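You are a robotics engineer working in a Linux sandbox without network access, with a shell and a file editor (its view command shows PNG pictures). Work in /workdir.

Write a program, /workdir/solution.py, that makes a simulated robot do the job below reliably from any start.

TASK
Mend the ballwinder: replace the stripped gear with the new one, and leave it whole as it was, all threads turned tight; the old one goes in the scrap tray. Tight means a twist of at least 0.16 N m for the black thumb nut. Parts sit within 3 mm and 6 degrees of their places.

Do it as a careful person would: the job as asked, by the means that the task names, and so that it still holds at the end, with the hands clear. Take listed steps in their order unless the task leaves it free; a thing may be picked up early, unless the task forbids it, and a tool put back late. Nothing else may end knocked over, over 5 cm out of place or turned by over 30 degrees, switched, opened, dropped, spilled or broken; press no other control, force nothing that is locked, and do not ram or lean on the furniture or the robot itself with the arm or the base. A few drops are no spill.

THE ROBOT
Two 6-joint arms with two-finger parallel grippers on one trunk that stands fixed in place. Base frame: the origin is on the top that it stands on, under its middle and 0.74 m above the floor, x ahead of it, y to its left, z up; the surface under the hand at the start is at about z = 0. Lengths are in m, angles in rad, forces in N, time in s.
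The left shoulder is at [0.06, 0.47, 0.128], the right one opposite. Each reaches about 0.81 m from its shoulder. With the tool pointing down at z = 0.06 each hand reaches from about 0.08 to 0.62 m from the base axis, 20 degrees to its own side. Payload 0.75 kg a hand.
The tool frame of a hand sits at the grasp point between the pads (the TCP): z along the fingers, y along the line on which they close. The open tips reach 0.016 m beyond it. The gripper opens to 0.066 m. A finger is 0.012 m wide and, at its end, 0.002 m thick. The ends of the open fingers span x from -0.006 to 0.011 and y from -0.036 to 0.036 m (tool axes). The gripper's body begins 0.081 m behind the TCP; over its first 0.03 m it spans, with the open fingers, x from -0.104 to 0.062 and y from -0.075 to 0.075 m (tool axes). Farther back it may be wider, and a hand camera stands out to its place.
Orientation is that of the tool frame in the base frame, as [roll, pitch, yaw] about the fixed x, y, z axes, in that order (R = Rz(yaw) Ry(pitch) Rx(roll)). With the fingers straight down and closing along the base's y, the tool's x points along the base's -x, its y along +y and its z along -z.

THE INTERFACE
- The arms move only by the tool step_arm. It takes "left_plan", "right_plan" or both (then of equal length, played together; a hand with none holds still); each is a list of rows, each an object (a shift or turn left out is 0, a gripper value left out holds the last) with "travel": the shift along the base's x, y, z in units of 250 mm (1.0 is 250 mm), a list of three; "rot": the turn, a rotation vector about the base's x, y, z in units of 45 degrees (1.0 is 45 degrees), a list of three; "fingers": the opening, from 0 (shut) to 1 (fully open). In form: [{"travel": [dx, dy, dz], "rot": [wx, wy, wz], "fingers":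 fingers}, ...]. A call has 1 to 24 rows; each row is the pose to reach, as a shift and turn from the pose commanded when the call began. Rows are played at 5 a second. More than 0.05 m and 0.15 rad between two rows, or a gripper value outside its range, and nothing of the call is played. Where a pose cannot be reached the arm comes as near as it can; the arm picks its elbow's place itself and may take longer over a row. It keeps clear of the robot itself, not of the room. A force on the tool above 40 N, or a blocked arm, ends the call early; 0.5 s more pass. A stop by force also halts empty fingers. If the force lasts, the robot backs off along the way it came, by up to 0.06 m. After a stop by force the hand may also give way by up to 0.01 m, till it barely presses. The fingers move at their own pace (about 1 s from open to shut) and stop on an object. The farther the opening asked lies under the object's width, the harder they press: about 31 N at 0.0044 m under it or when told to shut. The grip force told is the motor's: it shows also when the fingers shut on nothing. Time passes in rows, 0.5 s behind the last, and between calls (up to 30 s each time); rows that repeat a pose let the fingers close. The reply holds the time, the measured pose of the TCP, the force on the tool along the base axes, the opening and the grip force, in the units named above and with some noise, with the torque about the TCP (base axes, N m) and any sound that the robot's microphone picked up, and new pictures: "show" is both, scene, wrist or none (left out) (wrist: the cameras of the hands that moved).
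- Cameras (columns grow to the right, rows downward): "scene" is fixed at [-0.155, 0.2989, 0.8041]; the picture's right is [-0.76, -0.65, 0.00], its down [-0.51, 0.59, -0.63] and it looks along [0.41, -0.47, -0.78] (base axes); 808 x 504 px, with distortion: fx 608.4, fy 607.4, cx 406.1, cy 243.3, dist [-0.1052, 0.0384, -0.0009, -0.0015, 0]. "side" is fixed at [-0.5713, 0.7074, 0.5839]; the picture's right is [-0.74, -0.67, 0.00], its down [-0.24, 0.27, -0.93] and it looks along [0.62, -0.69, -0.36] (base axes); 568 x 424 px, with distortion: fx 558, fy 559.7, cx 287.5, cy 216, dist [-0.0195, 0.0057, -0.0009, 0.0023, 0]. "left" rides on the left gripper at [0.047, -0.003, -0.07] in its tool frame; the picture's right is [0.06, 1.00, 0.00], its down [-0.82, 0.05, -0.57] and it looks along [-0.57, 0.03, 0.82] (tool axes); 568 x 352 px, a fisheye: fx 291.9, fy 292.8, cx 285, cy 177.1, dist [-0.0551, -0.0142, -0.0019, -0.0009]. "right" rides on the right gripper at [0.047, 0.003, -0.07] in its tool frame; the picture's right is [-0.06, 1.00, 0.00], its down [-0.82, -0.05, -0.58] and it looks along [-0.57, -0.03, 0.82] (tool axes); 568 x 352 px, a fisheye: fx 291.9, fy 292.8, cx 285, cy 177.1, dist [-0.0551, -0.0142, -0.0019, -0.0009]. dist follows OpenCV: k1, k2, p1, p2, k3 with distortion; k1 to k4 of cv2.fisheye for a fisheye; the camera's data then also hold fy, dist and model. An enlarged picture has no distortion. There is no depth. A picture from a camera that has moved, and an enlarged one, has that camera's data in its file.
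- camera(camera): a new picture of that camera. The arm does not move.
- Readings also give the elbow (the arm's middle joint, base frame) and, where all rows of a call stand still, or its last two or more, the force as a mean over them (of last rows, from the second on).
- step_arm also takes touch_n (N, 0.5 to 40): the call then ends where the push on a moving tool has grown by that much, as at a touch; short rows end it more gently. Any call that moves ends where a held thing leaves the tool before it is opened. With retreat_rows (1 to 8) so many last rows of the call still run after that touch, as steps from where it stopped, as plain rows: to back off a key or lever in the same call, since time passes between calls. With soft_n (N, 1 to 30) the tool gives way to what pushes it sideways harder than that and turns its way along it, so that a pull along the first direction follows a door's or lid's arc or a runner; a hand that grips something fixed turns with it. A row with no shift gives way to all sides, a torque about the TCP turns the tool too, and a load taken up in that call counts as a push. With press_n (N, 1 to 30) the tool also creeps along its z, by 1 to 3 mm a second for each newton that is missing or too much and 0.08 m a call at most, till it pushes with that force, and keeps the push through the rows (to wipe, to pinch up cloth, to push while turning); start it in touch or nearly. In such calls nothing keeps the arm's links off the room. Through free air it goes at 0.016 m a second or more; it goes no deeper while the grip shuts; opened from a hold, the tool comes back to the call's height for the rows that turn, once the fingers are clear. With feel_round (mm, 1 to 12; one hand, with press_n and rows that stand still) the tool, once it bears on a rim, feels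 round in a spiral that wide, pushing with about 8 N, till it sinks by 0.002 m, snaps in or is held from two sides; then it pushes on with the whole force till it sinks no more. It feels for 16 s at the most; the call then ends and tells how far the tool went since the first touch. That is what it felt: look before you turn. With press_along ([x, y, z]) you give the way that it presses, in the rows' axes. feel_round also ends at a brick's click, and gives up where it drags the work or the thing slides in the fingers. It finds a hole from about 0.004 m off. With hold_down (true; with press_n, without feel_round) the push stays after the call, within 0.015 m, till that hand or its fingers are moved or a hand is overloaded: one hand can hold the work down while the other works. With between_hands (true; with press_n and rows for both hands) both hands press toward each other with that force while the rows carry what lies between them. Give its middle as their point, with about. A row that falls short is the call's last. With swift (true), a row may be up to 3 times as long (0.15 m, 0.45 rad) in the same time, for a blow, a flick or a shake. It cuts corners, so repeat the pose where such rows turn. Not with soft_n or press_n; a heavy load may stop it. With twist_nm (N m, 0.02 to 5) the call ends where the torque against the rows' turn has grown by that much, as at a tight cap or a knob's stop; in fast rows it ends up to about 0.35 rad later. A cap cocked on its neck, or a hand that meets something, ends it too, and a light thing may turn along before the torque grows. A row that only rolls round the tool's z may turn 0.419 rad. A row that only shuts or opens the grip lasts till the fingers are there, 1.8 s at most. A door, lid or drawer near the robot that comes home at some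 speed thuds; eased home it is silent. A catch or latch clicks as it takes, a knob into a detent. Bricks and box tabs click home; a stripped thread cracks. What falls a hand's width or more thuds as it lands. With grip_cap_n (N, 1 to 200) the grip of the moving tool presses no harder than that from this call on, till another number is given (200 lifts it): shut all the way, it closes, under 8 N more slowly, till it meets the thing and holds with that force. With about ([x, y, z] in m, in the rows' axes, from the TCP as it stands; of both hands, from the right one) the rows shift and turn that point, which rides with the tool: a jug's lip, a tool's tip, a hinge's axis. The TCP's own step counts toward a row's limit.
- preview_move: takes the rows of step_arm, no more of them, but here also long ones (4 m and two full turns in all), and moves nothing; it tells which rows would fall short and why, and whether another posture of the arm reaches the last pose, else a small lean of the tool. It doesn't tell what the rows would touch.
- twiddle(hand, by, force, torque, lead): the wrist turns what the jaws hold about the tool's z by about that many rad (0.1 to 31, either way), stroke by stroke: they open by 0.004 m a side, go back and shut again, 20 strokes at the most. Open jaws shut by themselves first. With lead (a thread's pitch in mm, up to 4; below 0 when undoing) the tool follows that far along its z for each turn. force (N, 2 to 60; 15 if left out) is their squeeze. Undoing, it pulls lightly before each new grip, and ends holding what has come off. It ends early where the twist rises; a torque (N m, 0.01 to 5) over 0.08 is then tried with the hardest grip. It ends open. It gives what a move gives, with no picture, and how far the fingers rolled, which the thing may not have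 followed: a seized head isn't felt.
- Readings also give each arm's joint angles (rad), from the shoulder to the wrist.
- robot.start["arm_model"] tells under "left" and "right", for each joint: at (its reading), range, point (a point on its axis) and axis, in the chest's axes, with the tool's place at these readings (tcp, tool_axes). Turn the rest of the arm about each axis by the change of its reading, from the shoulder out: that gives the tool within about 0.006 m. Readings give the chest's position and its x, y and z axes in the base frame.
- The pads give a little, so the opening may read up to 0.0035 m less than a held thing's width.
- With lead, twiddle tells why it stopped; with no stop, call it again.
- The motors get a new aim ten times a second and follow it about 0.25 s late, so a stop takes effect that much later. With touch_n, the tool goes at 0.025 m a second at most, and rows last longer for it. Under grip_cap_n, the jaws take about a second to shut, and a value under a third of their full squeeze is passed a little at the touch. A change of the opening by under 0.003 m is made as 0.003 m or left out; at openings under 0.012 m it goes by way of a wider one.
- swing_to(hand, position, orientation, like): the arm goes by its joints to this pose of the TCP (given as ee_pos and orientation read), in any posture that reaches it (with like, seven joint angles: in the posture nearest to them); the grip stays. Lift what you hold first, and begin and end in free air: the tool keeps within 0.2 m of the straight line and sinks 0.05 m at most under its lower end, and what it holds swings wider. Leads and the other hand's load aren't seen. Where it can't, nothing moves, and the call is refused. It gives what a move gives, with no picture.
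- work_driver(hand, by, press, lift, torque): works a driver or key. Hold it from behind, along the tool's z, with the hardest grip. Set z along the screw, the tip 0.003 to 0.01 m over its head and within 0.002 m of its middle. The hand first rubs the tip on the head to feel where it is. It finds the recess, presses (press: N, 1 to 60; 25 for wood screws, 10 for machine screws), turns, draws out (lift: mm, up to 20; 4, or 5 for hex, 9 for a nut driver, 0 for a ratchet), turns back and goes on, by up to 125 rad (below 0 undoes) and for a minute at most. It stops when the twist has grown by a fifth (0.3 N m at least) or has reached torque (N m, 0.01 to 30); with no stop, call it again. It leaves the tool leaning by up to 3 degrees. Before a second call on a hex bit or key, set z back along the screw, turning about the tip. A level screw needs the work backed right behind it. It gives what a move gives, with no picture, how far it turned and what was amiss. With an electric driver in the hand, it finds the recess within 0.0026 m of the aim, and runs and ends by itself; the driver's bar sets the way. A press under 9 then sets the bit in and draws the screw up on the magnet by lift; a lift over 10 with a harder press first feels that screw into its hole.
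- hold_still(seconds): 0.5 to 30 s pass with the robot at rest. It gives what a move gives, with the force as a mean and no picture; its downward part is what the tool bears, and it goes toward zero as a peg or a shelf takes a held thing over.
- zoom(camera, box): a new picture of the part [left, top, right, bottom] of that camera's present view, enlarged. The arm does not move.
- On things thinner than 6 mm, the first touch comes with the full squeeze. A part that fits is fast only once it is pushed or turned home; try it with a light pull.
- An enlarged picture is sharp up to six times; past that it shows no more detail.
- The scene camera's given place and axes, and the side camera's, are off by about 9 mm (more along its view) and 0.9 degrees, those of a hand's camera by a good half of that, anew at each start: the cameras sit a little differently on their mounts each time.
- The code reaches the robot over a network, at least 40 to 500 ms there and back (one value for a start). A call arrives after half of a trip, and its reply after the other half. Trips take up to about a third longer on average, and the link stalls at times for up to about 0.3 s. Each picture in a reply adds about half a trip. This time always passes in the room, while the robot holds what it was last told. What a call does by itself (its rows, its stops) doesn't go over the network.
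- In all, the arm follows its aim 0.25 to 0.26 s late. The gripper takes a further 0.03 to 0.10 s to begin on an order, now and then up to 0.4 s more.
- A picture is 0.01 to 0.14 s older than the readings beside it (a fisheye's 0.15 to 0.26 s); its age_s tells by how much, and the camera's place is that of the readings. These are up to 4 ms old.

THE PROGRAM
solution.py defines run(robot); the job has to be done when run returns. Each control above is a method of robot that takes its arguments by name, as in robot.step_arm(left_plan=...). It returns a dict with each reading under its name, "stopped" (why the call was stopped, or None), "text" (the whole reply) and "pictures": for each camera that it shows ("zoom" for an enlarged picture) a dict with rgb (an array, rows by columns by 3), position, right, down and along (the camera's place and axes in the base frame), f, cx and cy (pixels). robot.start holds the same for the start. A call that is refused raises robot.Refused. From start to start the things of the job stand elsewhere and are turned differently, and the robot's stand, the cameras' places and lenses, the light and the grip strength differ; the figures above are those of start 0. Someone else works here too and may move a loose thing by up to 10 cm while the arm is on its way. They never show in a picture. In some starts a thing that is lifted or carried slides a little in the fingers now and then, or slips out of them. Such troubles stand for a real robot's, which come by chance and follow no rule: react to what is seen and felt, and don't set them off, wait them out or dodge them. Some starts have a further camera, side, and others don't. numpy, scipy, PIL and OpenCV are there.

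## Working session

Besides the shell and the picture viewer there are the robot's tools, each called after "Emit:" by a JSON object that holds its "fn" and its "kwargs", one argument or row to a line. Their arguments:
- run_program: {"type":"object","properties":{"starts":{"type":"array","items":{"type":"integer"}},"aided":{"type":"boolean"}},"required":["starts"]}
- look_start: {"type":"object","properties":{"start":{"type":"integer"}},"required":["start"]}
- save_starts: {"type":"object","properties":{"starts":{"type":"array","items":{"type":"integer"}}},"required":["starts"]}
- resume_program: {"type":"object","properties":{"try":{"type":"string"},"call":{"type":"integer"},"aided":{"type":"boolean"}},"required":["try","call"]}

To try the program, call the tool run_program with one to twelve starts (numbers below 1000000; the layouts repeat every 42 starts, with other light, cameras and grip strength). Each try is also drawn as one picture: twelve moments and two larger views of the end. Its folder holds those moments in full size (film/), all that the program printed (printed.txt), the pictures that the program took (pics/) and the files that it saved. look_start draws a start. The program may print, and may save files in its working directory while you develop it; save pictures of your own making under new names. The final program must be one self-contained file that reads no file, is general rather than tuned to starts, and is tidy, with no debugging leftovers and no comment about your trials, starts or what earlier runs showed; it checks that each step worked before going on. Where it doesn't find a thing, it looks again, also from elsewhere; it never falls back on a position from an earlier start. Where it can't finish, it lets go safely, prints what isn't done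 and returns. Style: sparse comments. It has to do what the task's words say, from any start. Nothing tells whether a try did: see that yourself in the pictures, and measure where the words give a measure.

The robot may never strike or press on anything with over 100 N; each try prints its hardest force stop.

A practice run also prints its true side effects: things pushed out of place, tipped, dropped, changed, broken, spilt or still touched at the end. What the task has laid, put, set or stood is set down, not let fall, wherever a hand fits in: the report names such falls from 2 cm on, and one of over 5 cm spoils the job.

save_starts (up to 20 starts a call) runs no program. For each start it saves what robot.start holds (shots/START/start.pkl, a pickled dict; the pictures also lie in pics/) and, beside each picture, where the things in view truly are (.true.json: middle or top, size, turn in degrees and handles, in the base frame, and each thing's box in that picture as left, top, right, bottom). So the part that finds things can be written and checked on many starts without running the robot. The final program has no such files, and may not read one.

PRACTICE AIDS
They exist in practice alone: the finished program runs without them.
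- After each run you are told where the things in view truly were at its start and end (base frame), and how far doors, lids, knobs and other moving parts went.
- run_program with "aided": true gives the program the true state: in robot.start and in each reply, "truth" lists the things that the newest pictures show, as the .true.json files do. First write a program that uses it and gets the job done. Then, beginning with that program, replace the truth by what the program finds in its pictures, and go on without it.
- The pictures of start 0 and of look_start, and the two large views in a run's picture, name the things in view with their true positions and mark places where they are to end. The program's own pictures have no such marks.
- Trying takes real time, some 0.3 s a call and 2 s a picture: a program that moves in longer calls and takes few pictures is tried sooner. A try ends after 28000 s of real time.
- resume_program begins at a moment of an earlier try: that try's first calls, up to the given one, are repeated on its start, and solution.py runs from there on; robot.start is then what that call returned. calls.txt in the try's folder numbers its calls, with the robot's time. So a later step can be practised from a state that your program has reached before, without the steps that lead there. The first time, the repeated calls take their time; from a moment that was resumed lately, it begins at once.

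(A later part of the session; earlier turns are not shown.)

```bash
cd /workdir && cat src/f_job.py
```

```text
from e_bench import *  # BUILD


# ---------------------------------------------------------------- taking, carrying and setting down

SLANT = 43 * DEG
HOLD = 22
SEARCH = np.array([(0, 0), (0, 0), (-1, 0), (1, 0), (0, 0.9), (0, -0.9), (-1.9, 0), (1.9, 0),
                   (-1, 1.4), (1, -1.4), (-1, -1.4), (1, 1.4)]) * MM


def tool_at(p, yaw):
    return down(p, yaw) @ pose((-PAD, 0, -TIP))


def leaning(T, lean):
    return T @ pose((PAD, 0, TIP), (0, lean, 0)) @ pose((-PAD, 0, -TIP))


def handle_grip(part, T, lean, turn=0.0):
    """Tool pose for a part that has fallen over, leaning in from the side of its top."""
    return down(apply(T, part.handle), np.arctan2(T[1, 2], T[0, 2]) + turn, -lean) @ pose((-PAD, 0, 5 * MM - TIP))


class Handler(Bench):
    def leeway(self, part):
        yaw = 4 if part is self.bridge else 7
        if part.parent is None:
            return sigmas([7, 7, 2], [*[0.5 if part.parked and part is not self.crank else 3] * 2, yaw])
        if part.parent is not self.winder:
            return sigmas([3, 0.5, 3], [1.2, 5, yaw])
        if part in (self.cone, self.crank):
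            return sigmas(1, [1.5, 1.5, yaw])
        return sigmas([0.4, 0.4, 1], [0.7, 0.7, 0.4 if part is self.bridge else yaw])

    def height(self, part):
        """How far the part is above its seat."""
        return part.pose[2, 3] - part.home[2, 3]

    def grips(self, part, headings):
        """Sets of tool poses by which the part can be taken as it lies, the better sets first."""
        T, tilt = part.pose, tilt_of(part.pose)
        if tilt > FALLEN:
            turns = np.arange(0, 360, 15 if tilt > 160 * DEG else 180) * DEG
            yield [handle_grip(part, T, SLANT, turn) for turn in (turns if len(turns) > 2 else [0])]
            tools = [handle_grip(part, T, 0, turn) for turn in turns]
        else:
            frame = T @ pose((0, 0, part.tips))
            if tilt < 7 * DEG:
                frame = flat(*frame[:3, 3], yaw_of(T))
            tools = [frame @ tool_at((0, 0, 0), h * DEG) for h in headings or part.headings or range(0, 360, 15)]
            yield [U for U in tools if abs(U[2, 1]) < 0.15] or tools
        yield tools
        for lean in (20 * DEG, 40 * DEG) if not part.parent else ():
            yield [leaning(U, way * lean) for U in tools for way in (-1, 1)]

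    def reach_for(self, hand, part, headings=None):
        """Bring the open fingers round a part."""
        self.work, opening = part, min(part.width + 20 * MM, OPEN)
        for tools in self.grips(part, headings):
            index, room = self.roomiest(hand, tools, opening, part)
            if room > 0:
                break
        if room < -3 * MM and not part.parent:
            self.drag(hand, part)
        tool, grip = tools[index], inv(part.pose) @ tools[index]
        at = lambda height: raised(moved(tool, gap(tool, part.pose @ grip) * (1, 1, 1, 0, 0, 1)), height)
        over = min(part.top - tool[2, 3] + TIP, 24 * MM) + 8 * MM
        if not self.cone.parent and part is not self.cone and tool[2, 3] + over < 0.09:
            if norm(self.cone.centre - part.centre) < 0.2:
                self.travel(hand, at(0.12 - tool[2, 3]), opening)
                self.sight_work(hand, part)
        self.travel(hand, at(over + 0.025), opening)
        for height, across, tries in ((over, 2, 2), (0, 1.5, 2), (0, 0.8, 5)):
            self.sight_work(hand, part)
            hand.settle(at(height), across * MM, 2 * across * MM, 1.2 * across * DEG, tries, touch_n=18)
            if hand.blocked and norm(gap(hand.pose, at(height))[:3]) > 6 * MM:
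                break
        trace(self, "hand", hand, "round")  # DEV
        if norm(gap(hand.pose, at(0))[:3]) > 6 * MM:
            if self.setbacks > 1 and not self.footprint([self.base], 0)[cell_of(part.centre)]:
                self.back_off()
                self.drag(hand, part)
            part.lost = not part.fast
            raise Trouble(f"the fingers can't get round the {part.name}")

    def set_tips_on(self, hand, spot):
        """Bring the shut fingertips down on spot()."""
        self.make_room(hand)
        self.travel(hand, raised(spot(), 0.03), 0.03)
        (self.look_at_winder if self.footprint([self.base], 0)[cell_of(spot()[:3, 3])] else self.look)(hand)
        hand.shut()
        hand.settle(raised(spot(), 0.008), 1.5 * MM, 3 * MM, 2 * DEG, 4, touch_n=18)
        hand.go(raised(spot(), -1 * MM), 0.02)

    def drag(self, hand, part):
        """Draw a part that can't be gripped where it lies toward freer table, with the fingertips on top of it."""
        crown = np.r_[apply(part.pose, part.handle)[:2], part.top]
        tools = [leaning(tool_at(crown, yaw * DEG), lean) for yaw in range(0, 360, 30) for lean in (-0.6, 0, 0.6)]
        index, room = self.roomiest(hand, [raised(T, 0.01) for T in tools], 0.03, part)
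        if room > 0:
            self.set_tips_on(hand, lambda: tools[index])
            hand.press(9)
            ball, posts = np.array([[*part.centre[:2], -0.1, 0]]), self.posts(hand, part)
            way = max((pose(0.045 * T[:3, 0]) for T in spins(16)), key=lambda T: clearance(T, ball, posts))
            hand.go(way @ hand.pose, 0.03)
        part.lost = True
        raise Trouble(f"there was no room round the {part.name}")

    def sight_work(self, hand, part):
        sight = self.look_at_winder(hand) if part.parent else self.look(hand)
        part.lost = not (self.track(sight, part) or part.fast)
        for thing in (part, self.cone):
            if thing.lost:
                raise Trouble(f"the {thing.name} isn't where it was")

    def track(self, sight, part):
        return any(self.locate(sight, part, wider * self.leeway(part), least) for wider, least in ((1, 0.42), (3, 0.52)))

    def grip(self, hand, part, force=200):
        hand.shut(force)
        trace(self, "hand", hand, "shut")  # DEV
        if abs(hand.opening - part.width) > 5 * MM:
            part.lost = True
            raise Trouble(f"the fingers missed the {part.name}")

    def take(self, hand, part):
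        point = part.handle if tilt_of(part.pose) > FALLEN else (0, 0, part.tips)
        part.place(part.pose, hand)
        part.local[1, 3] -= apply(part.local, point)[1]
        hand.held, part.parked = part, False

    def draw_up(self, hand, part, holder=None):
        """Lift the gripped part off its pins or the table; a firm pull needs a holder on the winder."""
        start, was = hand.pose, (part.pose, part.parent)
        way = part.entry - self.height(part) + 4 * MM if part.parent else 0
        self.take(hand, part)
        for _ in range(25):
            miss = gap(hand.pose, start)
            trace(self, "hand", hand, "up")  # DEV
            if -miss[2] >= way or -hand.force[2] > (35 if holder else 14):
                break
            if holder and -miss[2] < 5 * MM:
                holder.press(np.clip(6 - hand.force[2], HOLD, 33))
                hand.push(-4)
            else:
                hand.go(moved(hand.pose, np.r_[miss[:2] / 2, 3.5 * MM, miss[3:] / 4]))
        if way and (-miss[2] < way or -hand.force[2] > 9):
            hand.held = None
            part.place(*was)
            hand.ease()
            raise Trouble(f"the {part.name} won't come off")
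        hand.go(raised(hand.pose, 0.012 if way else 0.02), 0.05)
        part.fast = False

    def pick_up(self, part):
        hand = self.hand_for(part)
        self.make_room(hand)
        across = [(yaw_of(self.winder.pose) - yaw_of(part.pose)) / DEG + turn for turn in (0, 180)]
        self.reach_for(hand, part, across if part.parent and part in (self.old, self.new) else None)
        self.grip(hand, part)
        self.draw_up(hand, part)

    def hand_for(self, part):
        goal = self.tray.pose if part is self.old else self.winder.pose @ part.home
        return min(self.hands, key=lambda hand: np.hypot(hand.reach(part.pose), hand.reach(goal)))

    def carry(self, part, places, over):
        """Bring the held part above the roomiest of the places(), and give that one in the same form."""
        hand = part.parent
        index, _ = self.roomiest(hand, [T @ inv(part.local) for T in places()], part.width + 12 * MM)
        self.travel(hand, raised(places()[index] @ inv(part.local), over))
        return lambda: places()[index]

    def lower(self, part, place, floor, gate=0):
        """Sink in steps, keeping over the place, till the part rests on something or reaches the floor given.

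        Just above the gate it waits till it is well in line.
        """
        hand, heights, waits = part.parent, [], 0
        for _ in range(45):
            miss = gap(part.pose, place())
            height = -miss[2]
            trace(self, "  sink", fg(-miss), f(hand.force))  # DEV
            waiting = 0 < gate and 1.2 * MM < height - gate < 4.5 * MM and norm(miss[:2]) > 0.55 * MM and waits < 6
            waits += waiting
            heights += [] if waiting else [height]
            if height < floor or hand.force[2] > TOUCH or (len(heights) > 5 and heights[-6] - height < 1.5 * MM):
                break
            step = 0 if waiting else np.clip(min(abs(height - gate), height) / 2, 1.5 * MM, 3 * MM)
            hand.go(moved(part.pose, np.r_[np.clip(0.6 * miss[:2], -MM, MM), -step, 0.3 * miss[3:]]) @ inv(part.local))

    def release(self, hand, part, parent):
        part.place(part.pose, parent)
        hand.held = None
        hand.ease()
        hand.open(part.width + 12 * MM)
        part.lost = not (self.track(self.look(hand), part) or part.fast)
        hand.go(raised(hand.pose, part.top - hand.pose[2, 3] + TIP + 0.015), 0.06)
        self.work = None

    def parking(self, part):
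        """The places for a held part, as a function; one that had fallen over is stood up as far as the grip allows."""
        hand, up = part.parent, part.local[:3, 2]
        if part is self.old and not self.tray.lost and up[2] < -0.45:
            return lambda: [flat(*self.tray.pose[:2, 3], 4 * MM) @ turn for turn in spins(24)]
        if part is self.crank and up[2] < -0.45:  # it stays upright with its arm lying on an end of the base
            taken = self.footprint([p for p in self.others(part) if not p.parent], 0.03)
            ends = [flat(151 * MM * end, 33 * MM * side, 0, -end * np.pi / 2) for end in (-1, 1) for side in (-1, 1)]
            ends = [T for T in ends if not taken[cell_of((self.winder.pose @ T)[:3, 3])]
                    and hand.reach(self.winder.pose @ T) < hand.reach(self.winder.pose)]
            if ends:
                return lambda: [self.winder.pose @ T for T in ends]
        if up[2] < -0.45:
            rest, grips = np.eye(4), []
        elif part in (self.cone, self.crank) and hand.pose[2, 2] < -0.9:
            rest, grips = part.pose, [inv(part.pose) @ handle_grip(part, part.pose, SLANT)]
        else:
            rest, grips = down((0, 0, 0), 0, 50 * DEG) @ part.local, []
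        T = self.free_place(hand, part, [turn @ part.lying(rest) for turn in spins(24)], *grips)
        return lambda: [T]

    def put_down(self, part):
        hand = part.parent
        self.track(self.look(hand), part)
        place = self.carry(part, self.parking(part), 0.04)
        sight, into_tray = self.look(hand), self.in_tray(place())
        self.track(sight, part)
        if into_tray:
            self.track(sight, self.tray)
            trace(self, "tray share %.2f" % sight.share("blue", self.tray, self.tray.pose, [part]))  # DEV
            self.tray.lost = sight.share("blue", self.tray, self.tray.pose, [part]) < 0.55
            if self.tray.lost:
                raise Trouble("the tray isn't where it was")
        hand.settle(raised(place() @ inv(part.local), 0.016), 2 * MM, 3 * MM, 2 * DEG, 3)
        self.lower(part, place, -7 * MM)
        if gap(place(), part.pose)[2] > 10 * MM:
            self.bare &= ~self.footprint([part], 0.01)
            self.tray.lost |= into_tray
            raise Trouble(f"something is in the way under the {part.name}")
        part.parked = tilt_of(place()) < DEG and hand.pose[2, 2] < -0.9
        self.release(hand, part, None)
        part.lost |= not part.parked

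    def in_tray(self, T):
        return not self.tray.lost and (abs(apply(inv(self.tray.pose) @ T, self.old.middle)) < (0.05, 0.035, 0.025)).all()

    def astray(self, part):
        """Whether a loose part has fallen over, lies on something or is in the hands' way."""
        if part.parent or part.parked or part is self.tray or (part is self.old and self.in_tray(part.pose)):
            return False
        crowded = self.footprint(self.others(part), 0.055 if part is self.cone else 0)[cell_of(part.centre)]
        room = self.roomiest(self.hand_for(part), next(self.grips(part, None)), part.width + 20 * MM, part)[1]
        return crowded or room <= 0 or tilt_of(part.pose) > (30 if part is self.crank else 8) * DEG

    def take_stock(self):
        """Find what has gone from its place, and set it down in good order."""
        if self.base.lost:
            self.find_winder()
        self.miss(next(self.fixed_sights()), self.parts)
        for part in self.parts:
            if part.lost and part.local is not None:
                self.find(part)
        for part in self.others():
            for _ in range(3):
                if not self.astray(part):
                    break
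                self.pick_up(part)
                self.put_down(part)
                if part.lost:
                    self.find(part)
            part.parked = tilt_of(part.pose) < FALLEN

    def back_off(self):
        for hand in sorted(self.hands, key=lambda h: bool(h.held)):
            if hand.held:
                hand.ease()
                self.put_down(hand.held)
            elif hand.pose[2, 3] < 0.18:
                hand.ease()
                hand.open(hand.opening + 12 * MM)
                hand.go(raised(hand.pose, 0.04), 0.06)
            self.rest(hand)
        self.work = None

    def let_go(self):
        """Leave the work safe: set down what is held, where it is if need be, and draw back."""
        try:
            self.back_off()
        except (Trouble, self.robot.Refused):
            for hand in self.hands:
                if hand.held:
                    hand.held = None
                    hand.go(raised(hand.pose, TIP - hand.pose[2, 3]), touch_n=TOUCH)
                hand.open(hand.opening + 12 * MM)
                hand.go(raised(hand.pose, max(0.2 - hand.pose[2, 3], 0)))

    def attempt(self, step):
        for self.setbacks in range(8):
            try:
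                if self.setbacks:
                    self.back_off()
                return step()
            except (Trouble, self.robot.Refused) as error:
                print(f"Setback: {error}.")
                trace(self, "SETBACK", error)  # DEV
        raise Trouble("too many setbacks")


# ---------------------------------------------------------------- the job

THREAD = 6 * MM
TIGHT = 0.3


class Job(Handler):
    def steps(self):
        first, second = self.nuts
        return [("survey the table", self.begin),
                ("take off the cone", lambda: self.remove(self.cone, self.pull_cone)),
                ("take off the nut by the cone", lambda: self.remove(second, self.unscrew)),
                ("take off the crank", lambda: self.remove(self.crank, self.pull_crank)),
                ("take off the nut by the crank", lambda: self.remove(first, self.unscrew)),
                ("take off the bridge", lambda: self.remove(self.bridge, self.pick_up)),
                ("scrap the stripped gear", self.scrap),
                ("fit the new gear", lambda: self.refit(self.new, self.let_seat)),
                ("fit the bridge", lambda: self.refit(self.bridge, self.let_seat)),
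                ("tighten the nut by the crank", lambda: self.refit(first, self.screw_down)),
                ("tighten the nut by the cone", lambda: self.refit(second, self.screw_down)),
                ("fit the crank", lambda: self.refit(self.crank, self.press_home)),
                ("fit the cone", lambda: self.refit(self.cone, self.press_home)),
                ("move the hands clear", self.finish)]

    def begin(self):
        self.survey()
        self.near, self.far = sorted(self.hands, key=lambda h: h.reach(self.nuts[0].pose) - h.reach(self.nuts[1].pose))
        self.outward = np.sign(self.winder.pose[0, 1])

    def finish(self):
        self.make_room()
        self.scrap()
        self.make_room()

    def remove(self, part, loosen):
        self.take_stock()
        if part.parent:
            (loosen if part.fast else self.pick_up)(part)
            self.put_down(part)

    def scrap(self):
        self.take_stock()
        if not self.in_tray(self.old.pose):
            self.pick_up(self.old)
            self.put_down(self.old)
        if self.old.lost or not self.in_tray(self.old.pose):
            raise Trouble("the stripped gear isn't seen in the tray")

    def refit(self, part, fasten):
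        self.take_stock()
        if not (part.fast or self.seated(part, THREAD + 2.5 * MM if part in self.nuts else 3 * MM)):
            if tilt_of(part.pose) > FALLEN:
                raise Trouble(f"the {part.name} has fallen over")
            self.pick_up(part)
            self.track(self.look(part.parent), part)
        fasten(part.parent if part.parent in self.hands else self.hand_for(part), part)
        if not self.seated(part, 3 * MM):
            raise Trouble(f"the {part.name} isn't seen on its seat")
        part.fast = True

    def seated(self, part, height):
        if part.parent is not self.winder or part.lost:
            return False
        turn = wrap(yaw_of(part.local), 2 * np.pi / len(part.headings)) if part.headings else 0
        return self.height(part) < height and max(tilt_of(part.pose), abs(turn)) < 5 * DEG

    def pull_against(self, hand, part, headings, holder, spot, facing, lean):
        """Pull a part off its shaft while the other hand holds the winder down."""
        tips = pose(np.array(spot) * MM, (0, lean * DEG, 0)) @ tool_at((0, 0, 0), facing * self.outward * DEG)
        self.set_tips_on(holder, lambda: self.winder.pose @ tips)
        self.reach_for(hand, part, headings)
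        self.grip(hand, part)
        holder.press(HOLD)
        trace(self, "hand", holder, "push")  # DEV
        self.draw_up(hand, part, holder)
        holder.ease()
        holder.go(raised(holder.pose, 0.025), 0.06)
        self.rest(holder)

    def pull_cone(self, cone):
        heading = 45 * self.outward - yaw_of(cone.local) / DEG
        self.pull_against(self.far, cone, [heading], self.near, (-47, 0, 70), 150, -28)

    def pull_crank(self, crank):
        self.pull_against(self.near, crank, None, self.far, (66, 0, 45), 30, 28)

    def roll_range(self, hand, nut, now=0.0):
        """The widest range of the wrist's roll that is free at the nut's stud, holding the roll now if it can."""
        p = apply(self.winder.pose @ nut.home, (0, 0, nut.tips))
        rolls, balls = np.arange(-2.8, 2.81, 0.1), hand.balls(0.034)[:HAND]
        posts = np.r_[BODY, self.leaflet + (0, 0, 0, 0.015)]
        room = [min(clearance(tool_at(p, hand.bearing(p) + roll), balls, posts), 5 * MM) for roll in rolls]
        return max((min(room[i:j + 1]) / MM + b - a - 0.01 * abs(a + b) - 3 * abs(now - np.clip(now, a, b)), a, b)
                   for i, a in enumerate(rolls) for j, b in enumerate(rolls) if i + 13 < j < i + 44)[1:]

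    def reach_for_nut(self, hand, nut):
        """Bring the fingers round a nut on its stud, setting it there first if they hold it."""
        p = apply(self.winder.pose, nut.home[:3, 3])
        yaw = hand.bearing(p) + np.clip(0, *self.roll_range(hand, nut))
        if hand.held:
            self.thread_on(nut, nut.entry, 0, 2.3, yaw - heading(self.winder.pose @ inv(nut.local)))
            nut.place(raised(self.winder.pose @ nut.home, THREAD), self.winder)
            hand.held = None
        else:
            self.make_room(hand)
            self.reach_for(hand, nut, [(yaw - yaw_of(nut.pose)) / DEG])
        hand.relax()

    def keep_up(self, hand, nut):
        """Lift the open fingertips where they have sunk to the bridge."""
        sunk = nut.home[2, 3] + TIP + 2 * MM - hand.pose[2, 3]
        if sunk > 0:
            hand.settle(raised(hand.pose, sunk + 3 * MM), 3 * MM, 2.5 * MM, 3 * DEG, 4)

    def wind_back(self, hand, nut, way, short=0):
        """Open round the nut, roll the wrist back and centre the fingers again; gives the turn then free that way."""
        free = lambda: np.array(self.roll_range(hand, nut, hand.roll(hand.pose)))[::way] - hand.roll(hand.pose)
        turn = free()[0] + way * short
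        hand.ease()
        hand.open(nut.width + 11 * MM)
        self.keep_up(hand, nut)
        hand.spin(np.linspace(0, turn, int(abs(turn) / 0.44) + 2)[1:])
        self.locate(self.look_at_winder(hand), nut, sigmas([0.2, 0.2, 1.5], 0.3))
        nut.local = raised(nut.home, max(self.height(nut), 0))
        reply, centred = hand.reply, tool_at(apply(nut.pose, (0, 0, nut.tips)), heading(hand.pose))
        if norm(gap(hand.pose, centred)[:2]) > 12 * MM:
            raise Trouble(f"the fingers have left the {nut.name}")
        self.keep_up(hand, nut)
        hand.settle(centred, 1.1 * MM, 2 * MM, 1 * DEG, 7)
        if hand.reply is not reply:
            hand.relax()
        trace(self, "hand", hand, "wound h=%.1f" % (self.height(nut) / MM))  # DEV
        return free()[1]

    def stroke(self, hand, nut, turn, force, **options):
        """Turn the nut once. A loose nut follows a hand that drifts up, and isn't let go up there."""
        self.grip(hand, nut, force)
        start = hand.pose
        free = hand.spin(np.linspace(0, turn, 11)[1:], nut.centre, **options)
        trace(self, "drift", f(gap(start, hand.pose)[:3] / MM), "nut", f((apply(hand.pose @ inv(start), nut.centre) - nut.centre) / MM), "spring", f(hand.spring[:3] / MM), "W", f(self.winder.pose[:2, 3] / MM))  # DEV
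        for _ in range(3 if self.height(nut) > THREAD - 1 * MM else 0):
            rise = gap(start, hand.pose)[2]
            if rise > 4.5 * MM:
                nut.local = raised(nut.local, rise)
                self.draw_up(hand, nut)
                raise Trouble(f"the {nut.name} came off its stud")
            if rise > 2 * MM and hand.force[2] < 5:
                hand.go(raised(hand.pose, -2 * MM))
        return free

    def unscrew(self, nut):
        """Undo the nut by its thread's length and till it is seen to rise no more, and lift it off."""
        hand = self.hand_for(nut)
        self.reach_for_nut(hand, nut)
        self.stroke(hand, nut, min(self.wind_back(hand, nut, 1), 1), 200)
        undone, marks = max(self.height(nut) - 1.5 * MM, 0), []
        while undone < 2.5 * THREAD and len(marks) < 60:
            turn, height = self.wind_back(hand, nut, 1), self.height(nut)
            marks.append((undone, height))
            rose = height - np.interp(undone - 0.68 * MM, *np.transpose(marks), left=-MM) > 0.34 * MM
            if undone > THREAD and height > THREAD - 0.8 * MM and not rose:
                self.grip(hand, nut)
                return self.draw_up(hand, nut)
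            self.stroke(hand, nut, turn, 15 if rose else 200)
            undone += turn * LEAD
        raise Trouble(f"the {nut.name} won't come off")

    def pin_offset(self, sight, part, radius):
        """How far the tip of the part's pin is off its drawn place."""
        tip = Part("pin", "pale", Shape(0.4).ring(0, radius).solid(disc(-1, 0, radius)))
        drawn = raised(self.winder.pose @ part.home, part.entry)
        score, T = sight.match(tip, drawn, sigmas([0.8, 0.8, 0.05], 0.01), [part])
        trace(self, "pin", f(apply(inv(drawn), T[:3, 3]) / MM), "%.2f" % score)  # DEV
        return gap(drawn, T)[:2] * (score > 0.55)

    def thread_on(self, part, gate, depth, pin=None, yaw=None):
        """Lower the held part over its pins, trying a little aside where it lands on them."""
        hand, turns = part.parent, spins(1 if part.headings else 24) if yaw is None else [flat(0, 0, 0, yaw)]
        seat = self.carry(part, lambda: [self.winder.pose @ part.home @ turn for turn in turns],
                          part.entry + (0.045 if pin else 0.022))
        middle = self.pin_offset(self.look_at_winder(hand), part, pin) if pin else 0
        for offset in (SEARCH + (part.lead, 0)) @ flat(0, 0, 0, -heading(hand.pose))[:2, :2]:
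            aim = lambda: flat(*middle + offset) @ seat()
            for height, across in ((part.entry + 12 * MM, 1.5), (gate + 8 * MM, 0.8)):
                self.track(self.look_at_winder(hand), part)
                hand.settle(raised(aim(), height) @ inv(part.local), across * MM, 2.5 * MM, across * 0.6 * DEG, 4)
            self.lower(part, aim, depth, gate)
            self.track(self.look(hand), part)
            trace(self, "LANDED", fg(gap(seat(), part.pose)))  # DEV
            if self.height(part) < gate - 3 * MM and (part is not self.bridge or abs(part.pose[2, 0]) < 1.2 * DEG):
                return seat
            hand.ease()
            hand.go(raised(hand.pose, 0.016), 0.03)
        raise Trouble(f"the {part.name} won't go on")

    def let_seat(self, hand, part):
        if hand.held:
            gate = 18 * MM if part is self.bridge else part.entry
            self.lower(part, self.thread_on(part, gate, gate - 5 * MM), -3 * MM)
            self.track(self.look(hand), part)
            self.release(hand, part, self.winder)

    def screw_down(self, hand, nut):
        self.reach_for_nut(hand, nut)
        nut.fast, free, proofs, driven = True, True, 0, 0
        while driven < 2.5 * THREAD:
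            turn = self.wind_back(hand, nut, -1, 0.8 * proofs)
            driven += max(-turn, 1) * LEAD
            if free and self.height(nut) + turn * LEAD > 1.2 * MM:
                free = self.stroke(hand, nut, turn, 12, twist_nm=0.2)
            else:
                proofs = proofs + 1 if self.twist_tight(hand, nut, hand.roll(hand.pose) + turn) else 0
            if proofs == 2:
                self.release(hand, nut, self.winder)
                if self.seated(nut, 3 * MM):
                    return
                self.unscrew(nut)
                break
        raise Trouble(f"the {nut.name} won't screw down tight")

    def twist_tight(self, hand, nut, low):
        """Turn slowly with the full grip; true once the nut resists with the twist wanted."""
        self.grip(hand, nut)
        free = True
        for _ in range(14):
            left = hand.roll(hand.pose) - low
            if left < 0.05:
                break
            turn = min(left, 2.2 if free else 0.06)
            stop = {"twist_nm": 0.2} if free else {}
            free &= hand.spin(np.linspace(0, -turn, int(turn / 0.1) + 2)[1:], nut.centre, **stop)
            trace(self, "hand", hand, "twist")  # DEV
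            if hand.torque[2] > TIGHT:
                hand.spin([0.02], nut.centre)
                return True
        return False

    def press_home(self, hand, part):
        """Press till the part snaps in: by the grip, or failing that with the fingertips on top of it."""
        hand.snapped = False
        if hand.held:
            self.thread_on(part, part.entry, -3 * MM, 3.5 if part is self.crank else None)
            hand.press(28, till_snap=True)
            trace(self, "hand", hand, "SNAP %s h=%.1f" % (hand.snapped, self.height(part) / MM))  # DEV
            part.fast = hand.snapped
            hand.ease()
            self.track(self.look(hand), part)
            self.release(hand, part, self.winder)
        if not (hand.snapped or part.lost):
            crown = (0, 0, part.corners[np.hypot(*part.corners[:, :2].T) < 0.015, 2].max())
            tools = [tool_at(crown, yaw * DEG) for yaw in range(0, 360, 15)]
            self.make_room(hand)
            index, _ = self.roomiest(hand, [raised(part.pose @ T, 0.015) for T in tools], 0.03)
            self.set_tips_on(hand, lambda: flat(*part.pose[:3, 3], yaw_of(part.pose)) @ tools[index])
            hand.press(36, till_snap=True)
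            trace(self, "hand", hand, "TIPS SNAP %s" % hand.snapped)  # DEV
            hand.ease()
            hand.go(raised(hand.pose, 0.03), 0.06)
            hand.open(0.04)
            self.track(self.look_at_winder(hand), part)
            part.fast |= hand.snapped


def run(robot):
    job = Job(robot)
    steps = job.steps()
    for done, (_, step) in enumerate(steps):
        try:
            job.attempt(step)
        except Trouble:
            print("Not done: " + "; ".join(name for name, _ in steps[done:]) + ".")
            return job.let_go()
    print("The ballwinder is mended and the stripped gear is in the scrap tray.")
```

```bash
cd /workdir && cat src/e_bench.py
```

```text
from d_hand import *  # BUILD
from devlog import *  # BUILD


# ---------------------------------------------------------------- the bench: what lies where, and ways between

BODY = np.array([(0.06, y, *post) for y in (-0.47, 0.47) for post in ((0.02, 0.105), (0.28, 0.06))]
                + [(0, 0, 0.1, 0.047)] + [(-0.28 * (z - 0.09), 0, z, 0.042) for z in np.arange(0.12, 0.6, 0.03)])


def clearance(T, balls, posts):
    """The least distance between balls that ride on T and upright posts (x, y, top, r)."""
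    d = apply(T, balls[:, :3])[:, None] - posts[:, :3]
    aside, above = np.hypot(d[..., 0], d[..., 1]) - posts[:, 3], d[..., 2]
    distance = np.where((aside > 0) & (above > 0), np.hypot(aside, above), np.maximum(aside, above))
    return (distance - balls[:, 3:]).min()


class Bench:
    def __init__(self, robot):
        self.robot, self.belief = robot, Belief()
        self.winder = Winder(self.belief)
        self.hands = [Hand(robot, name, self.belief) for name in ("left", "right")]
        self.parts = make_parts()
        self.base, self.train, self.tray, self.cone, self.crank, *self.nuts, self.bridge, self.old, self.new = self.parts
        self.cameras = {name: View(picture).stated for name, picture in robot.start["pictures"].items()
                        if name in ("scene", "side")}
        for part in (self.base, self.train, self.cone, self.crank, *self.nuts, self.bridge, self.old):
            part.parent, part.local, part.fast = self.winder, part.home, True
        self.body = Part("robot", "black", robot_shape())
        self.body.place(np.eye(4), None)
        self.base.lost, self.work, self.outward = True, None, 0
        self.setbacks, self.chance = 0, np.random.default_rng(0)
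        self.bare, self.leaflet = np.zeros(GRID.shape[:2], bool), np.zeros((0, 4))

    def others(self, *parts):
        return [p for p in self.parts if p.local is not None and not p.lost and p not in parts]

    def fixed_sights(self):
        for name, camera in self.cameras.items():
            yield Sight([View(self.robot.camera(camera=name)["pictures"][name])], camera)

    def align(self, sight, frame, cover):
        """Fit a shift of the frame that carries the camera and one of the winder; the bridge has a little play."""
        marks = [p for p in (self.base, self.bridge, *self.nuts) if p.parent is self.winder and p is not self.work]
        winder, mount, screens = self.winder.pose, inv(frame) @ sight.camera, sight.hiding(self.others(*marks))
        cover = block_diag(cover, np.diag([0.4 * MM, 0.4 * MM, 0.2 * DEG]) ** 2)

        def layout(x):
            T = inv(moved(frame, x[:6]) @ mount) @ moved(winder, np.r_[x[6:8], 0, 0, 0, x[8]])
            return [(p.shape, T @ (flat(*x[9:11], 0, x[11]) @ p.home if p is self.bridge else p.home)) for p in marks]

        x, cover, score = fit(sight.views, layout, seek(sight.view, layout, cover, screens), cover, screens)
        return x[:9], cover[:9, :9], score

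    def look(self, hand):
        """A hand's pictures; where they show the winder, hand and winder are placed anew by them."""
        sight, belief = hand.sight(), self.belief
        sight.shows_winder = False
        if self.work is not self.cone and self.setbacks < 2:
            self.miss(sight, [self.cone])
        in_view = sample(sight.open_pixels(), sight.pixels(apply(self.winder.pose, self.base.dots))).mean()
        if self.base.lost or in_view < 0.12:
            trace(self, "look", hand, sight, "no winder")  # DEV
            return sight
        belief.loosen(self.winder.block, [0.5 * MM, 0.5 * MM, 0.2 * DEG])
        B = np.r_[hand.error_basis(hand.q), np.eye(len(belief.mean))[self.winder.block]]
        tries = []
        for slid in (0, 12):
            doubt = np.array([MM, MM, 0.3 * DEG]) * slid
            x, cover, score = self.align(sight, hand.pose, B @ belief.cover @ B.T + np.diag(np.pad(doubt, (6, 0)) ** 2))
            tries.append((score - 0.004 * slid, x, cover, doubt))
            if score > 0.62:
                break
        score, x, cover, doubt = max(tries, key=lambda m: m[0])
        if score > 0.4:
            belief.loosen(self.winder.block, doubt)
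            belief.learn(B, x, cover)
            sight.camera, sight.shows_winder = hand.pose @ hand.mount, True
        trace(self, "look", hand, sight, fg(x[:6]), f(x[6:] / [MM, MM, DEG]), *["%.2f" % t[0] for t in tries])  # DEV
        return sight

    def locate(self, sight, part, sigma, least=0.42):
        others = self.others(part, self.tray)
        frame = part.parent.pose if part.parent in self.hands else flat(*part.pose[:3, 3], yaw_of(part.pose))
        score, T = sight.match(part, part.pose, sigma, others, frame)
        share = sight.share(part.tone, part, T, others)
        found = score + 0.1 * (share > 0.85 and not part.parent) > least and share > 0.3 and not part.sunk(T)
        trace(self, "locate", part, T, "%.2f %.2f" % (score, share), found)  # DEV
        if found:
            part.place(T, part.parent)
        return found

    def guesses(self, sight, part, tilts, near=None, within=0.25):
        """The poses that a loose part may have by this picture, best first: (edge score, contrast, pose)."""
        found, known = [], [self.body, *self.others(part, self.base, self.tray)]
        for tilt in tilts:
            for contrast, T in sight.spot(part, part.rests(tilt), known, near, within)[:3]:
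                if contrast > 0.6:
                    frame = pose(apply(T, part.middle))
                    ray = (sight.camera - frame)[:3, 3]
                    perched = self.footprint([self.base], 0.03)[cell_of(frame[:3, 3])]
                    cover = np.diag(sigmas([3, 3, 1], [10, 10, 8] if perched or part is self.crank else [2, 2, 8]) ** 2)
                    cover[:3, :3] += np.outer(ray, ray) * (0.015 * perched / ray[2]) ** 2
                    lift = pose(ray * 0.012 * perched / ray[2])
                    score, fine = sight.match(part, lift @ T, cover, self.others(part, self.tray), lift @ frame)
                    score *= not part.sunk(fine)
                    found.append((score, contrast, fine if score > 0.35 else T))
        return sorted(found, key=lambda m: -m[0] - m[1] / 2)

    def pick_out(self, sight, part):
        """Search a picture for a part that stands on the table."""
        for score, contrast, T in self.guesses(sight, part, part.tilts[:1]):
            trace(self, "spot", part, T, "%.2f %.2f" % (contrast, score))  # DEV
            if contrast > 0.85 and (part is self.tray or contrast > 1.15 or contrast + score > 1.55):
                part.place(T, None)
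                return True
        return False

    def hover(self, p, height, hand=None):
        """Bring a hand to look at a point, with the fingers at least this high over it; None if it can't."""
        hand = hand or min(self.hands, key=lambda h: h.reach(pose(p)))
        self.make_room(hand)
        for rise in height + np.array([0, 0.03, 0.06, 0.1]):
            poses = [down(p + (0, 0, rise), hand.bearing(p) + roll) @ pose((rise / 2, 0, 0))
                     for roll in np.arange(-2.5, 2.6, 0.5)]
            index, room = self.roomiest(hand, poses, OPEN)
            if room > 0.01:
                self.travel(hand, poses[index], OPEN)
                return hand

    def lookouts(self, near):
        """Pictures from the fixed cameras, then from hands that go and look, the nearest places first."""
        for hand in self.hands:
            if hand.pose[2, 3] < 0.23:
                self.rest(hand)
        yield from self.fixed_sights()
        y = self.winder.pose[1, 3]
        places = [np.array([x, np.clip(y + dy, -0.22, 0.22), 0]) for dy in (0, 0.14, -0.14, 0.3, -0.3) for x in (0.08, 0.24)]
        for p in sorted(places, key=lambda p: norm(p - near)):
            if hand := self.hover(p, 0.17):
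                yield self.look(hand)

    def inspect(self, part, p):
        """Go and see whether and how the part lies near p, or has dropped on its pins."""
        last, self.work = part.pose, part
        part.lost, part.parked = True, False
        for height, within, least in ((0.125, 0.16, 0.75), (0.06, 0.05, 0.9)):
            hand = self.hover(p, height)
            if not hand:
                break
            sight = self.look(hand)
            found = self.guesses(sight, part, part.tilts, p, within)
            for score, contrast, T in found[:3]:  # DEV
                trace(self, "spot", part, T, "tilt %.0f %.2f %.2f" % (tilt_of(T) / DEG, contrast, score))  # DEV
            score, contrast, T = found[0] if found else (0, 0, last)
            part.parent, part.local = self.winder, raised(part.home, 3 * MM)
            sigma = sigmas([0.5, 0.5, 5], [1, 1, 1 if part is self.bridge else 8])
            part.lost = False
            if not self.locate(sight, part, sigma, max(score - 0.05, 0.5)):
                part.lost = score + contrast / 2 < least
                part.place(last if part.lost else T, None)
            if part.lost:
                break
            p = part.centre
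        part.fast &= part.lost or part.parent is self.winder
        self.work = None
        return not part.lost

    def find(self, part):
        near = part.centre * (1, 1, 0)
        if part is self.tray:
            part.lost = not any(self.pick_out(sight, part) for sight in self.lookouts(near))
        elif not self.inspect(part, near):
            for sight in self.lookouts(near):
                found = self.guesses(sight, part, part.tilts, near, 0.4)
                if found and self.inspect(part, apply(found[0][2], part.middle)):
                    break
        if part.lost:
            raise Trouble(f"the {part.name} is nowhere to be seen")

    def miss(self, sight, parts):
        """Mark as lost those of the loose parts in whose place bare wood shows."""
        for part in parts:
            if part in self.others() and not part.parent:
                part.lost = sight.share("wood", part, part.pose) - sight.share(part.tone, part, part.pose) > 0.68
                d = sight.share("wood", part, part.pose) - sight.share(part.tone, part, part.pose)  # DEV
                trace(self, "wood", part.name, "%.2f" % d, "GONE" * int(part.lost)) if d > 0.1 else 0  # DEV

    def find_winder(self):
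        riders = [p for p in (self.cone, self.crank, *self.nuts, self.train) if p.parent is self.winder][:4]
        for sight in self.lookouts(self.winder.pose[:3, 3]):
            found = [(contrast + np.mean([sight.share(p.tone, p, W @ p.home) for p in riders]), W)
                     for contrast, T in sight.spot(self.base, spins(36)[:18], [])[:8]
                     for W in (T @ turn for turn in spins(2)) if W[0, 1] * self.outward >= 0]
            score, W = max(found, key=lambda m: m[0], default=(0, None))
            trace(self, "winder", *["%.2f" % m[0] for m in sorted(found, key=lambda m: -m[0])[::4]])  # DEV
            if score > 0.95:
                break
        else:
            raise Trouble("the ballwinder is nowhere to be seen")
        self.base.lost = False
        self.belief.loosen(self.winder.block, [10 * MM, 10 * MM, 2 * DEG], 0)
        self.belief.mean[self.winder.block] = *W[:2, 3], yaw_of(W)
        cover = np.diag(np.r_[sigmas(0.1, 0.01), 6 * MM, 6 * MM, 4 * DEG] ** 2)
        self.belief.mean[self.winder.block] += self.align(sight, sight.camera, cover)[0][6:]

    def survey(self):
        for hand in self.hands:
            hand.go(self.resting(hand, aside=False), opening=OPEN)
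        for hand in self.hands:
            for views in (hand.sight().views, [View(self.robot.start["pictures"][hand.name])]):
                mount = find_mount(views, hand.opening, hand.stated_mount)
                if mount is not None:
                    hand.mount = mount
                    break
            else:
                raise Trouble(f"the {hand.name} camera doesn't show its fingers")
        self.find_winder()
        fixed, sights = list(self.fixed_sights()), [self.look(hand) for hand in self.hands]
        for hand in self.hands:
            end = min((nut.pose for nut in self.nuts), key=hand.reach)
            self.hover(end[:3, 3], 0.14, hand)
            sights.append(self.look_at_winder(hand))
            self.rest(hand)
        for name, sight in zip(self.cameras, fixed):
            x, _, score = self.align(sight, sight.camera, np.diag(np.r_[sigmas(9, 0.9), [1e-4] * 3] ** 2))
            trace(self, "camera", name, fg(x[:6]), "%.2f" % score)  # DEV
            if score > 0.4:
                sight.camera = self.cameras[name] = moved(sight.camera, x[:6])
        self.map_table(sights + fixed[:1])
        for part in (self.tray, self.new):
            if not any(self.pick_out(sight, part) for sight in chain(sights, fixed, self.lookouts(self.cone.centre))):
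                raise Trouble(f"the {part.name} is nowhere to be seen")

    def look_at_winder(self, hand):
        """Look, from higher up if need be, till the winder is recognised."""
        start = hand.pose
        for rise in (0, 0.03, 0.07, 0.12):
            if rise:
                hand.go(raised(start, rise))
                self.belief.loosen(self.winder.block, [rise / 8, rise / 8, rise])
            sight = self.look(hand)
            if sight.shows_winder:
                return sight
        self.base.lost = True
        raise Trouble("the ballwinder can't be made out")

    def footprint(self, parts, margin):
        mask = np.zeros(GRID.shape[:2], np.uint8)
        for part in parts:
            cells = np.transpose(cell_of(apply(part.pose, part.corners))[::-1])
            cv2.fillConvexPoly(mask, cv2.convexHull(np.int32(cells)), 1)
        return grown(mask, round(margin / CELL)) > 0

    def map_table(self, sights):
        """Where bare wood shows, and posts for the leaflet, which leans away from the winder."""
        wood = np.max([sight.plan("wood") for sight in sights], 0) > 0.5
        self.bare = cv2.medianBlur(np.uint8(wood), 5) > 0
        elsewhere = ~self.bare & ~self.footprint([self.base], 0.02) & (np.linalg.norm(GRID, axis=-1) > 0.08)
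        print_ = np.max([sight.plan("green") for sight in sights], 0) > 0.7
        sheet = GRID[::4, ::4][(elsewhere & (grown(np.uint8(print_ & elsewhere), 15) > 0))[::4, ::4]]
        if len(sheet):
            away = sheet - self.winder.pose[:3, 3]
            foot = min(away, key=norm)
            sheet[:, 2] = np.clip(2 * (away @ foot / norm(foot) - norm(foot)), 0, 0.25) + 0.02
            self.leaflet = np.pad(sheet, ((0, 0), (0, 1)), constant_values=0.008)

    def free_place(self, hand, part, rests, *grips):
        """Where on bare table the held part can lie in one of these ways, with room for the hand now and in the grips."""
        free = self.bare & ~self.footprint(self.others(part), CELL) & (np.linalg.norm(GRID, axis=-1) > 0.075)
        room = cv2.distanceTransform(np.uint8(free), cv2.DIST_L2, 5) * CELL
        margin = {self.cone: 0.05, self.bridge: 0.025}.get(part, 0.035)
        home = apply(self.winder.pose, part.home[:3, 3] * (1, 1, 0))
        cells = GRID[::2, ::2].reshape(-1, 3)
        reach = np.linalg.norm(cells[:, :2] - hand.shoulder[:2], axis=1)
        cells = cells[(cells[:, 0] > -0.01) & (cells[:, 0] < home[0] + 0.12) & (reach > 0.19) & (reach < 0.5)]
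        merit = np.array([np.minimum(room[cell_of(cells[:, None] + apply(T, part.dots))].min(1), margin) for T in rests])
        merit -= 0.04 * np.linalg.norm(cells - home, axis=1)
        balls, posts = hand.balls(part.width + 0.02)[:HAND], self.posts(hand)
        best, most = None, -np.inf
        for _ in range(600):
            i, j = np.unravel_index(merit.argmax(), merit.shape)
            if merit[i, j] <= max(most, 0):
                break
            T = pose(cells[j]) @ rests[i]
            tools = [T @ grip for grip in (inv(part.local), *grips)]
            total = merit[i, j] - max(3 * max(0.015 - clearance(U, balls, posts), 0) + hand.strain(U) for U in tools)
            if total > most and all(hand.reaches([U]) for U in tools):
                best, most = T, total
            merit[i, np.linalg.norm(cells - cells[j], axis=1) < 0.03] = 0
        if most < -0.02:
            raise Trouble(f"there is no room to put the {part.name} down")
        trace(self, "place", part.name, f(best[:2, 3] / MM), "%.0f %.0f" % (yaw_of(best) / DEG, most / MM))  # DEV
        return best

    def posts(self, hand, *but):
        dots = [np.pad(apply(p.pose, p.dots), ((0, 0), (0, 1))) for p in self.others(hand.held, *but)]
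        other, = (h for h in self.hands if h is not hand)
        balls = other.balls(other.opening)
        tops = apply(other.pose, balls[:, :3]) + balls[:, 3:] * (0, 0, 1)
        return np.vstack([BODY, self.leaflet, np.c_[tops, balls[:, 3]], *dots])

    def roomiest(self, hand, poses, opening, *but):
        """The index of the pose within reach that has most room, less the wrist's strain, and that figure.

        After setbacks chance has a say, so that the same poor choice isn't made again.
        """
        balls, posts = hand.balls(opening)[:HAND], self.posts(hand, *but)
        rooms = np.array([min(clearance(T, balls, posts), 0.025) - hand.strain(T) for T in poses])
        order = np.argsort(self.chance.normal(-rooms, max(self.setbacks - 1, 0) * 2 * MM))
        return next(((i, rooms[i]) for i in order if hand.reaches([poses[i]])), (0, -1))

    def route(self, hand, goal, opening):
        """Poses of a low way from above the hand to above the goal that keeps clear of things."""
        start = hand.pose
        turn = hand.roll(goal) - hand.roll(start) + wrap(hand.bearing(goal[:3, 3]) - hand.bearing(start[:3, 3]))
        way = gap(start, moved(goal, np.r_[0, 0, 0, 0, 0, -turn]))
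        balls, posts = hand.balls(opening), np.r_[self.posts(hand), [(0, 0, 0.012, 1)]]
        if not hand.held and self.cone.local is not None and not self.cone.parent:
            posts = np.r_[posts, [(*self.cone.centre[:2], 0.09, 0.13)]]  # someone may move it meanwhile
        first, last = (max(clearance(T, balls, posts), 4 * MM) for T in (start, goal))
        length = norm(way[:2]) + 0.05 * abs(turn)
        ways = []
        for level in min(way[2], 0) + np.array([0, 0.02, 0.04, 0.06, 0.09, 0.12, 0.16, 0.2]):
            for bow in (0, 0.04, -0.04, 0.09):
                for begin, end in ((0, 1), (0, 0.4), (0.6, 1)):
                    heights = max(level, 0), max(level, way[2])
                    cost = heights[0] + heights[1] / 2 + abs(bow) / 2 + 0.01 * (begin - end)
                    ways.append((cost, heights, bow, begin, end))
        best, least = None, np.inf
        for cost, heights, bow, begin, end in sorted(ways):
            count = int(max((norm(way[:2]) + 2 * abs(bow)) / 0.015, abs(turn) / (end - begin) / 0.2)) + 3
            poses, lack = [], 0
            for s in np.linspace(0, 1, count):
                T = moved(start, np.r_[s * way[:2], np.interp(s, (0, 1), heights), s * way[3:]])
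                poses.append(moved(T, np.r_[bow * np.sin(np.pi * s), 0, 0, 0, 0, turn * ramp(s, begin, end)]))
                wanted = min(0.018, first + s * length / 3, last + (1 - s) * length / 3)
                lack = max(lack, wanted - clearance(poses[-1], balls, posts))
                if cost + 20 * lack >= least:
                    break
            else:
                cost += 20 * lack + 0.5 * sum(not hand.reaches(some) for some in (poses[:1], poses[:0:-3]))
                if cost < least:
                    best, least = poses, cost
                    worst = lack  # DEV
        trace(self, "route", hand.name, f(goal[:3, 3] / MM), "roll %.1f lack %.0f z" % (hand.roll(goal), worst / MM), f([best[0][2, 3] / MM, best[-1][2, 3] / MM]))  # DEV
        return best

    def travel(self, hand, goal, opening=None):
        corners = [hand.pose, *self.route(hand, goal, opening or hand.opening), goal]
        legs = [gap(a, b) for a, b in zip(corners, corners[1:])]
        rows = np.cumsum([0] + [max(norm(d[:2]) / 0.03, abs(d[2]) / 0.02, norm(d[3:]) / 0.135, 1e-6) for d in legs])
        marks = np.interp(np.linspace(0, rows[-1], int(rows[-1]) + 2), rows, np.arange(len(rows)))[:-1]
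        poses = [moved(corners[int(m)], legs[int(m)] * (m % 1)) for m in marks]
        for i in range(0, len(poses) - 1, 20):
            leg = poses[i + 1:i + 21]
            if not hand.play([gap(poses[i], T) for T in leg], opening) or norm(gap(hand.pose, leg[-1])[:3]) > 0.04:
                raise Trouble(f"the {hand.name} arm was stopped on its way")
        hand.go(goal, opening=opening)

    def resting(self, hand, aside=True):
        side = np.sign(hand.shoulder[1])
        p = (0.21, 0.38 * side, 0.26) if aside else (0.14, 0.29 * side, 0.25)
        return down(p, hand.bearing(p) - 0.19 * side, -0.3)

    def rest(self, hand):
        try:
            if norm(gap(hand.pose, self.resting(hand))[:3]) > 0.03:
                self.travel(hand, self.resting(hand))
        except Trouble:
            if hand.pose[2, 3] < 0.19:
                raise
            hand.swing(self.resting(hand))

    def make_room(self, hand=None):
        for other in self.hands:
            if other is not hand:
                self.rest(other)
```

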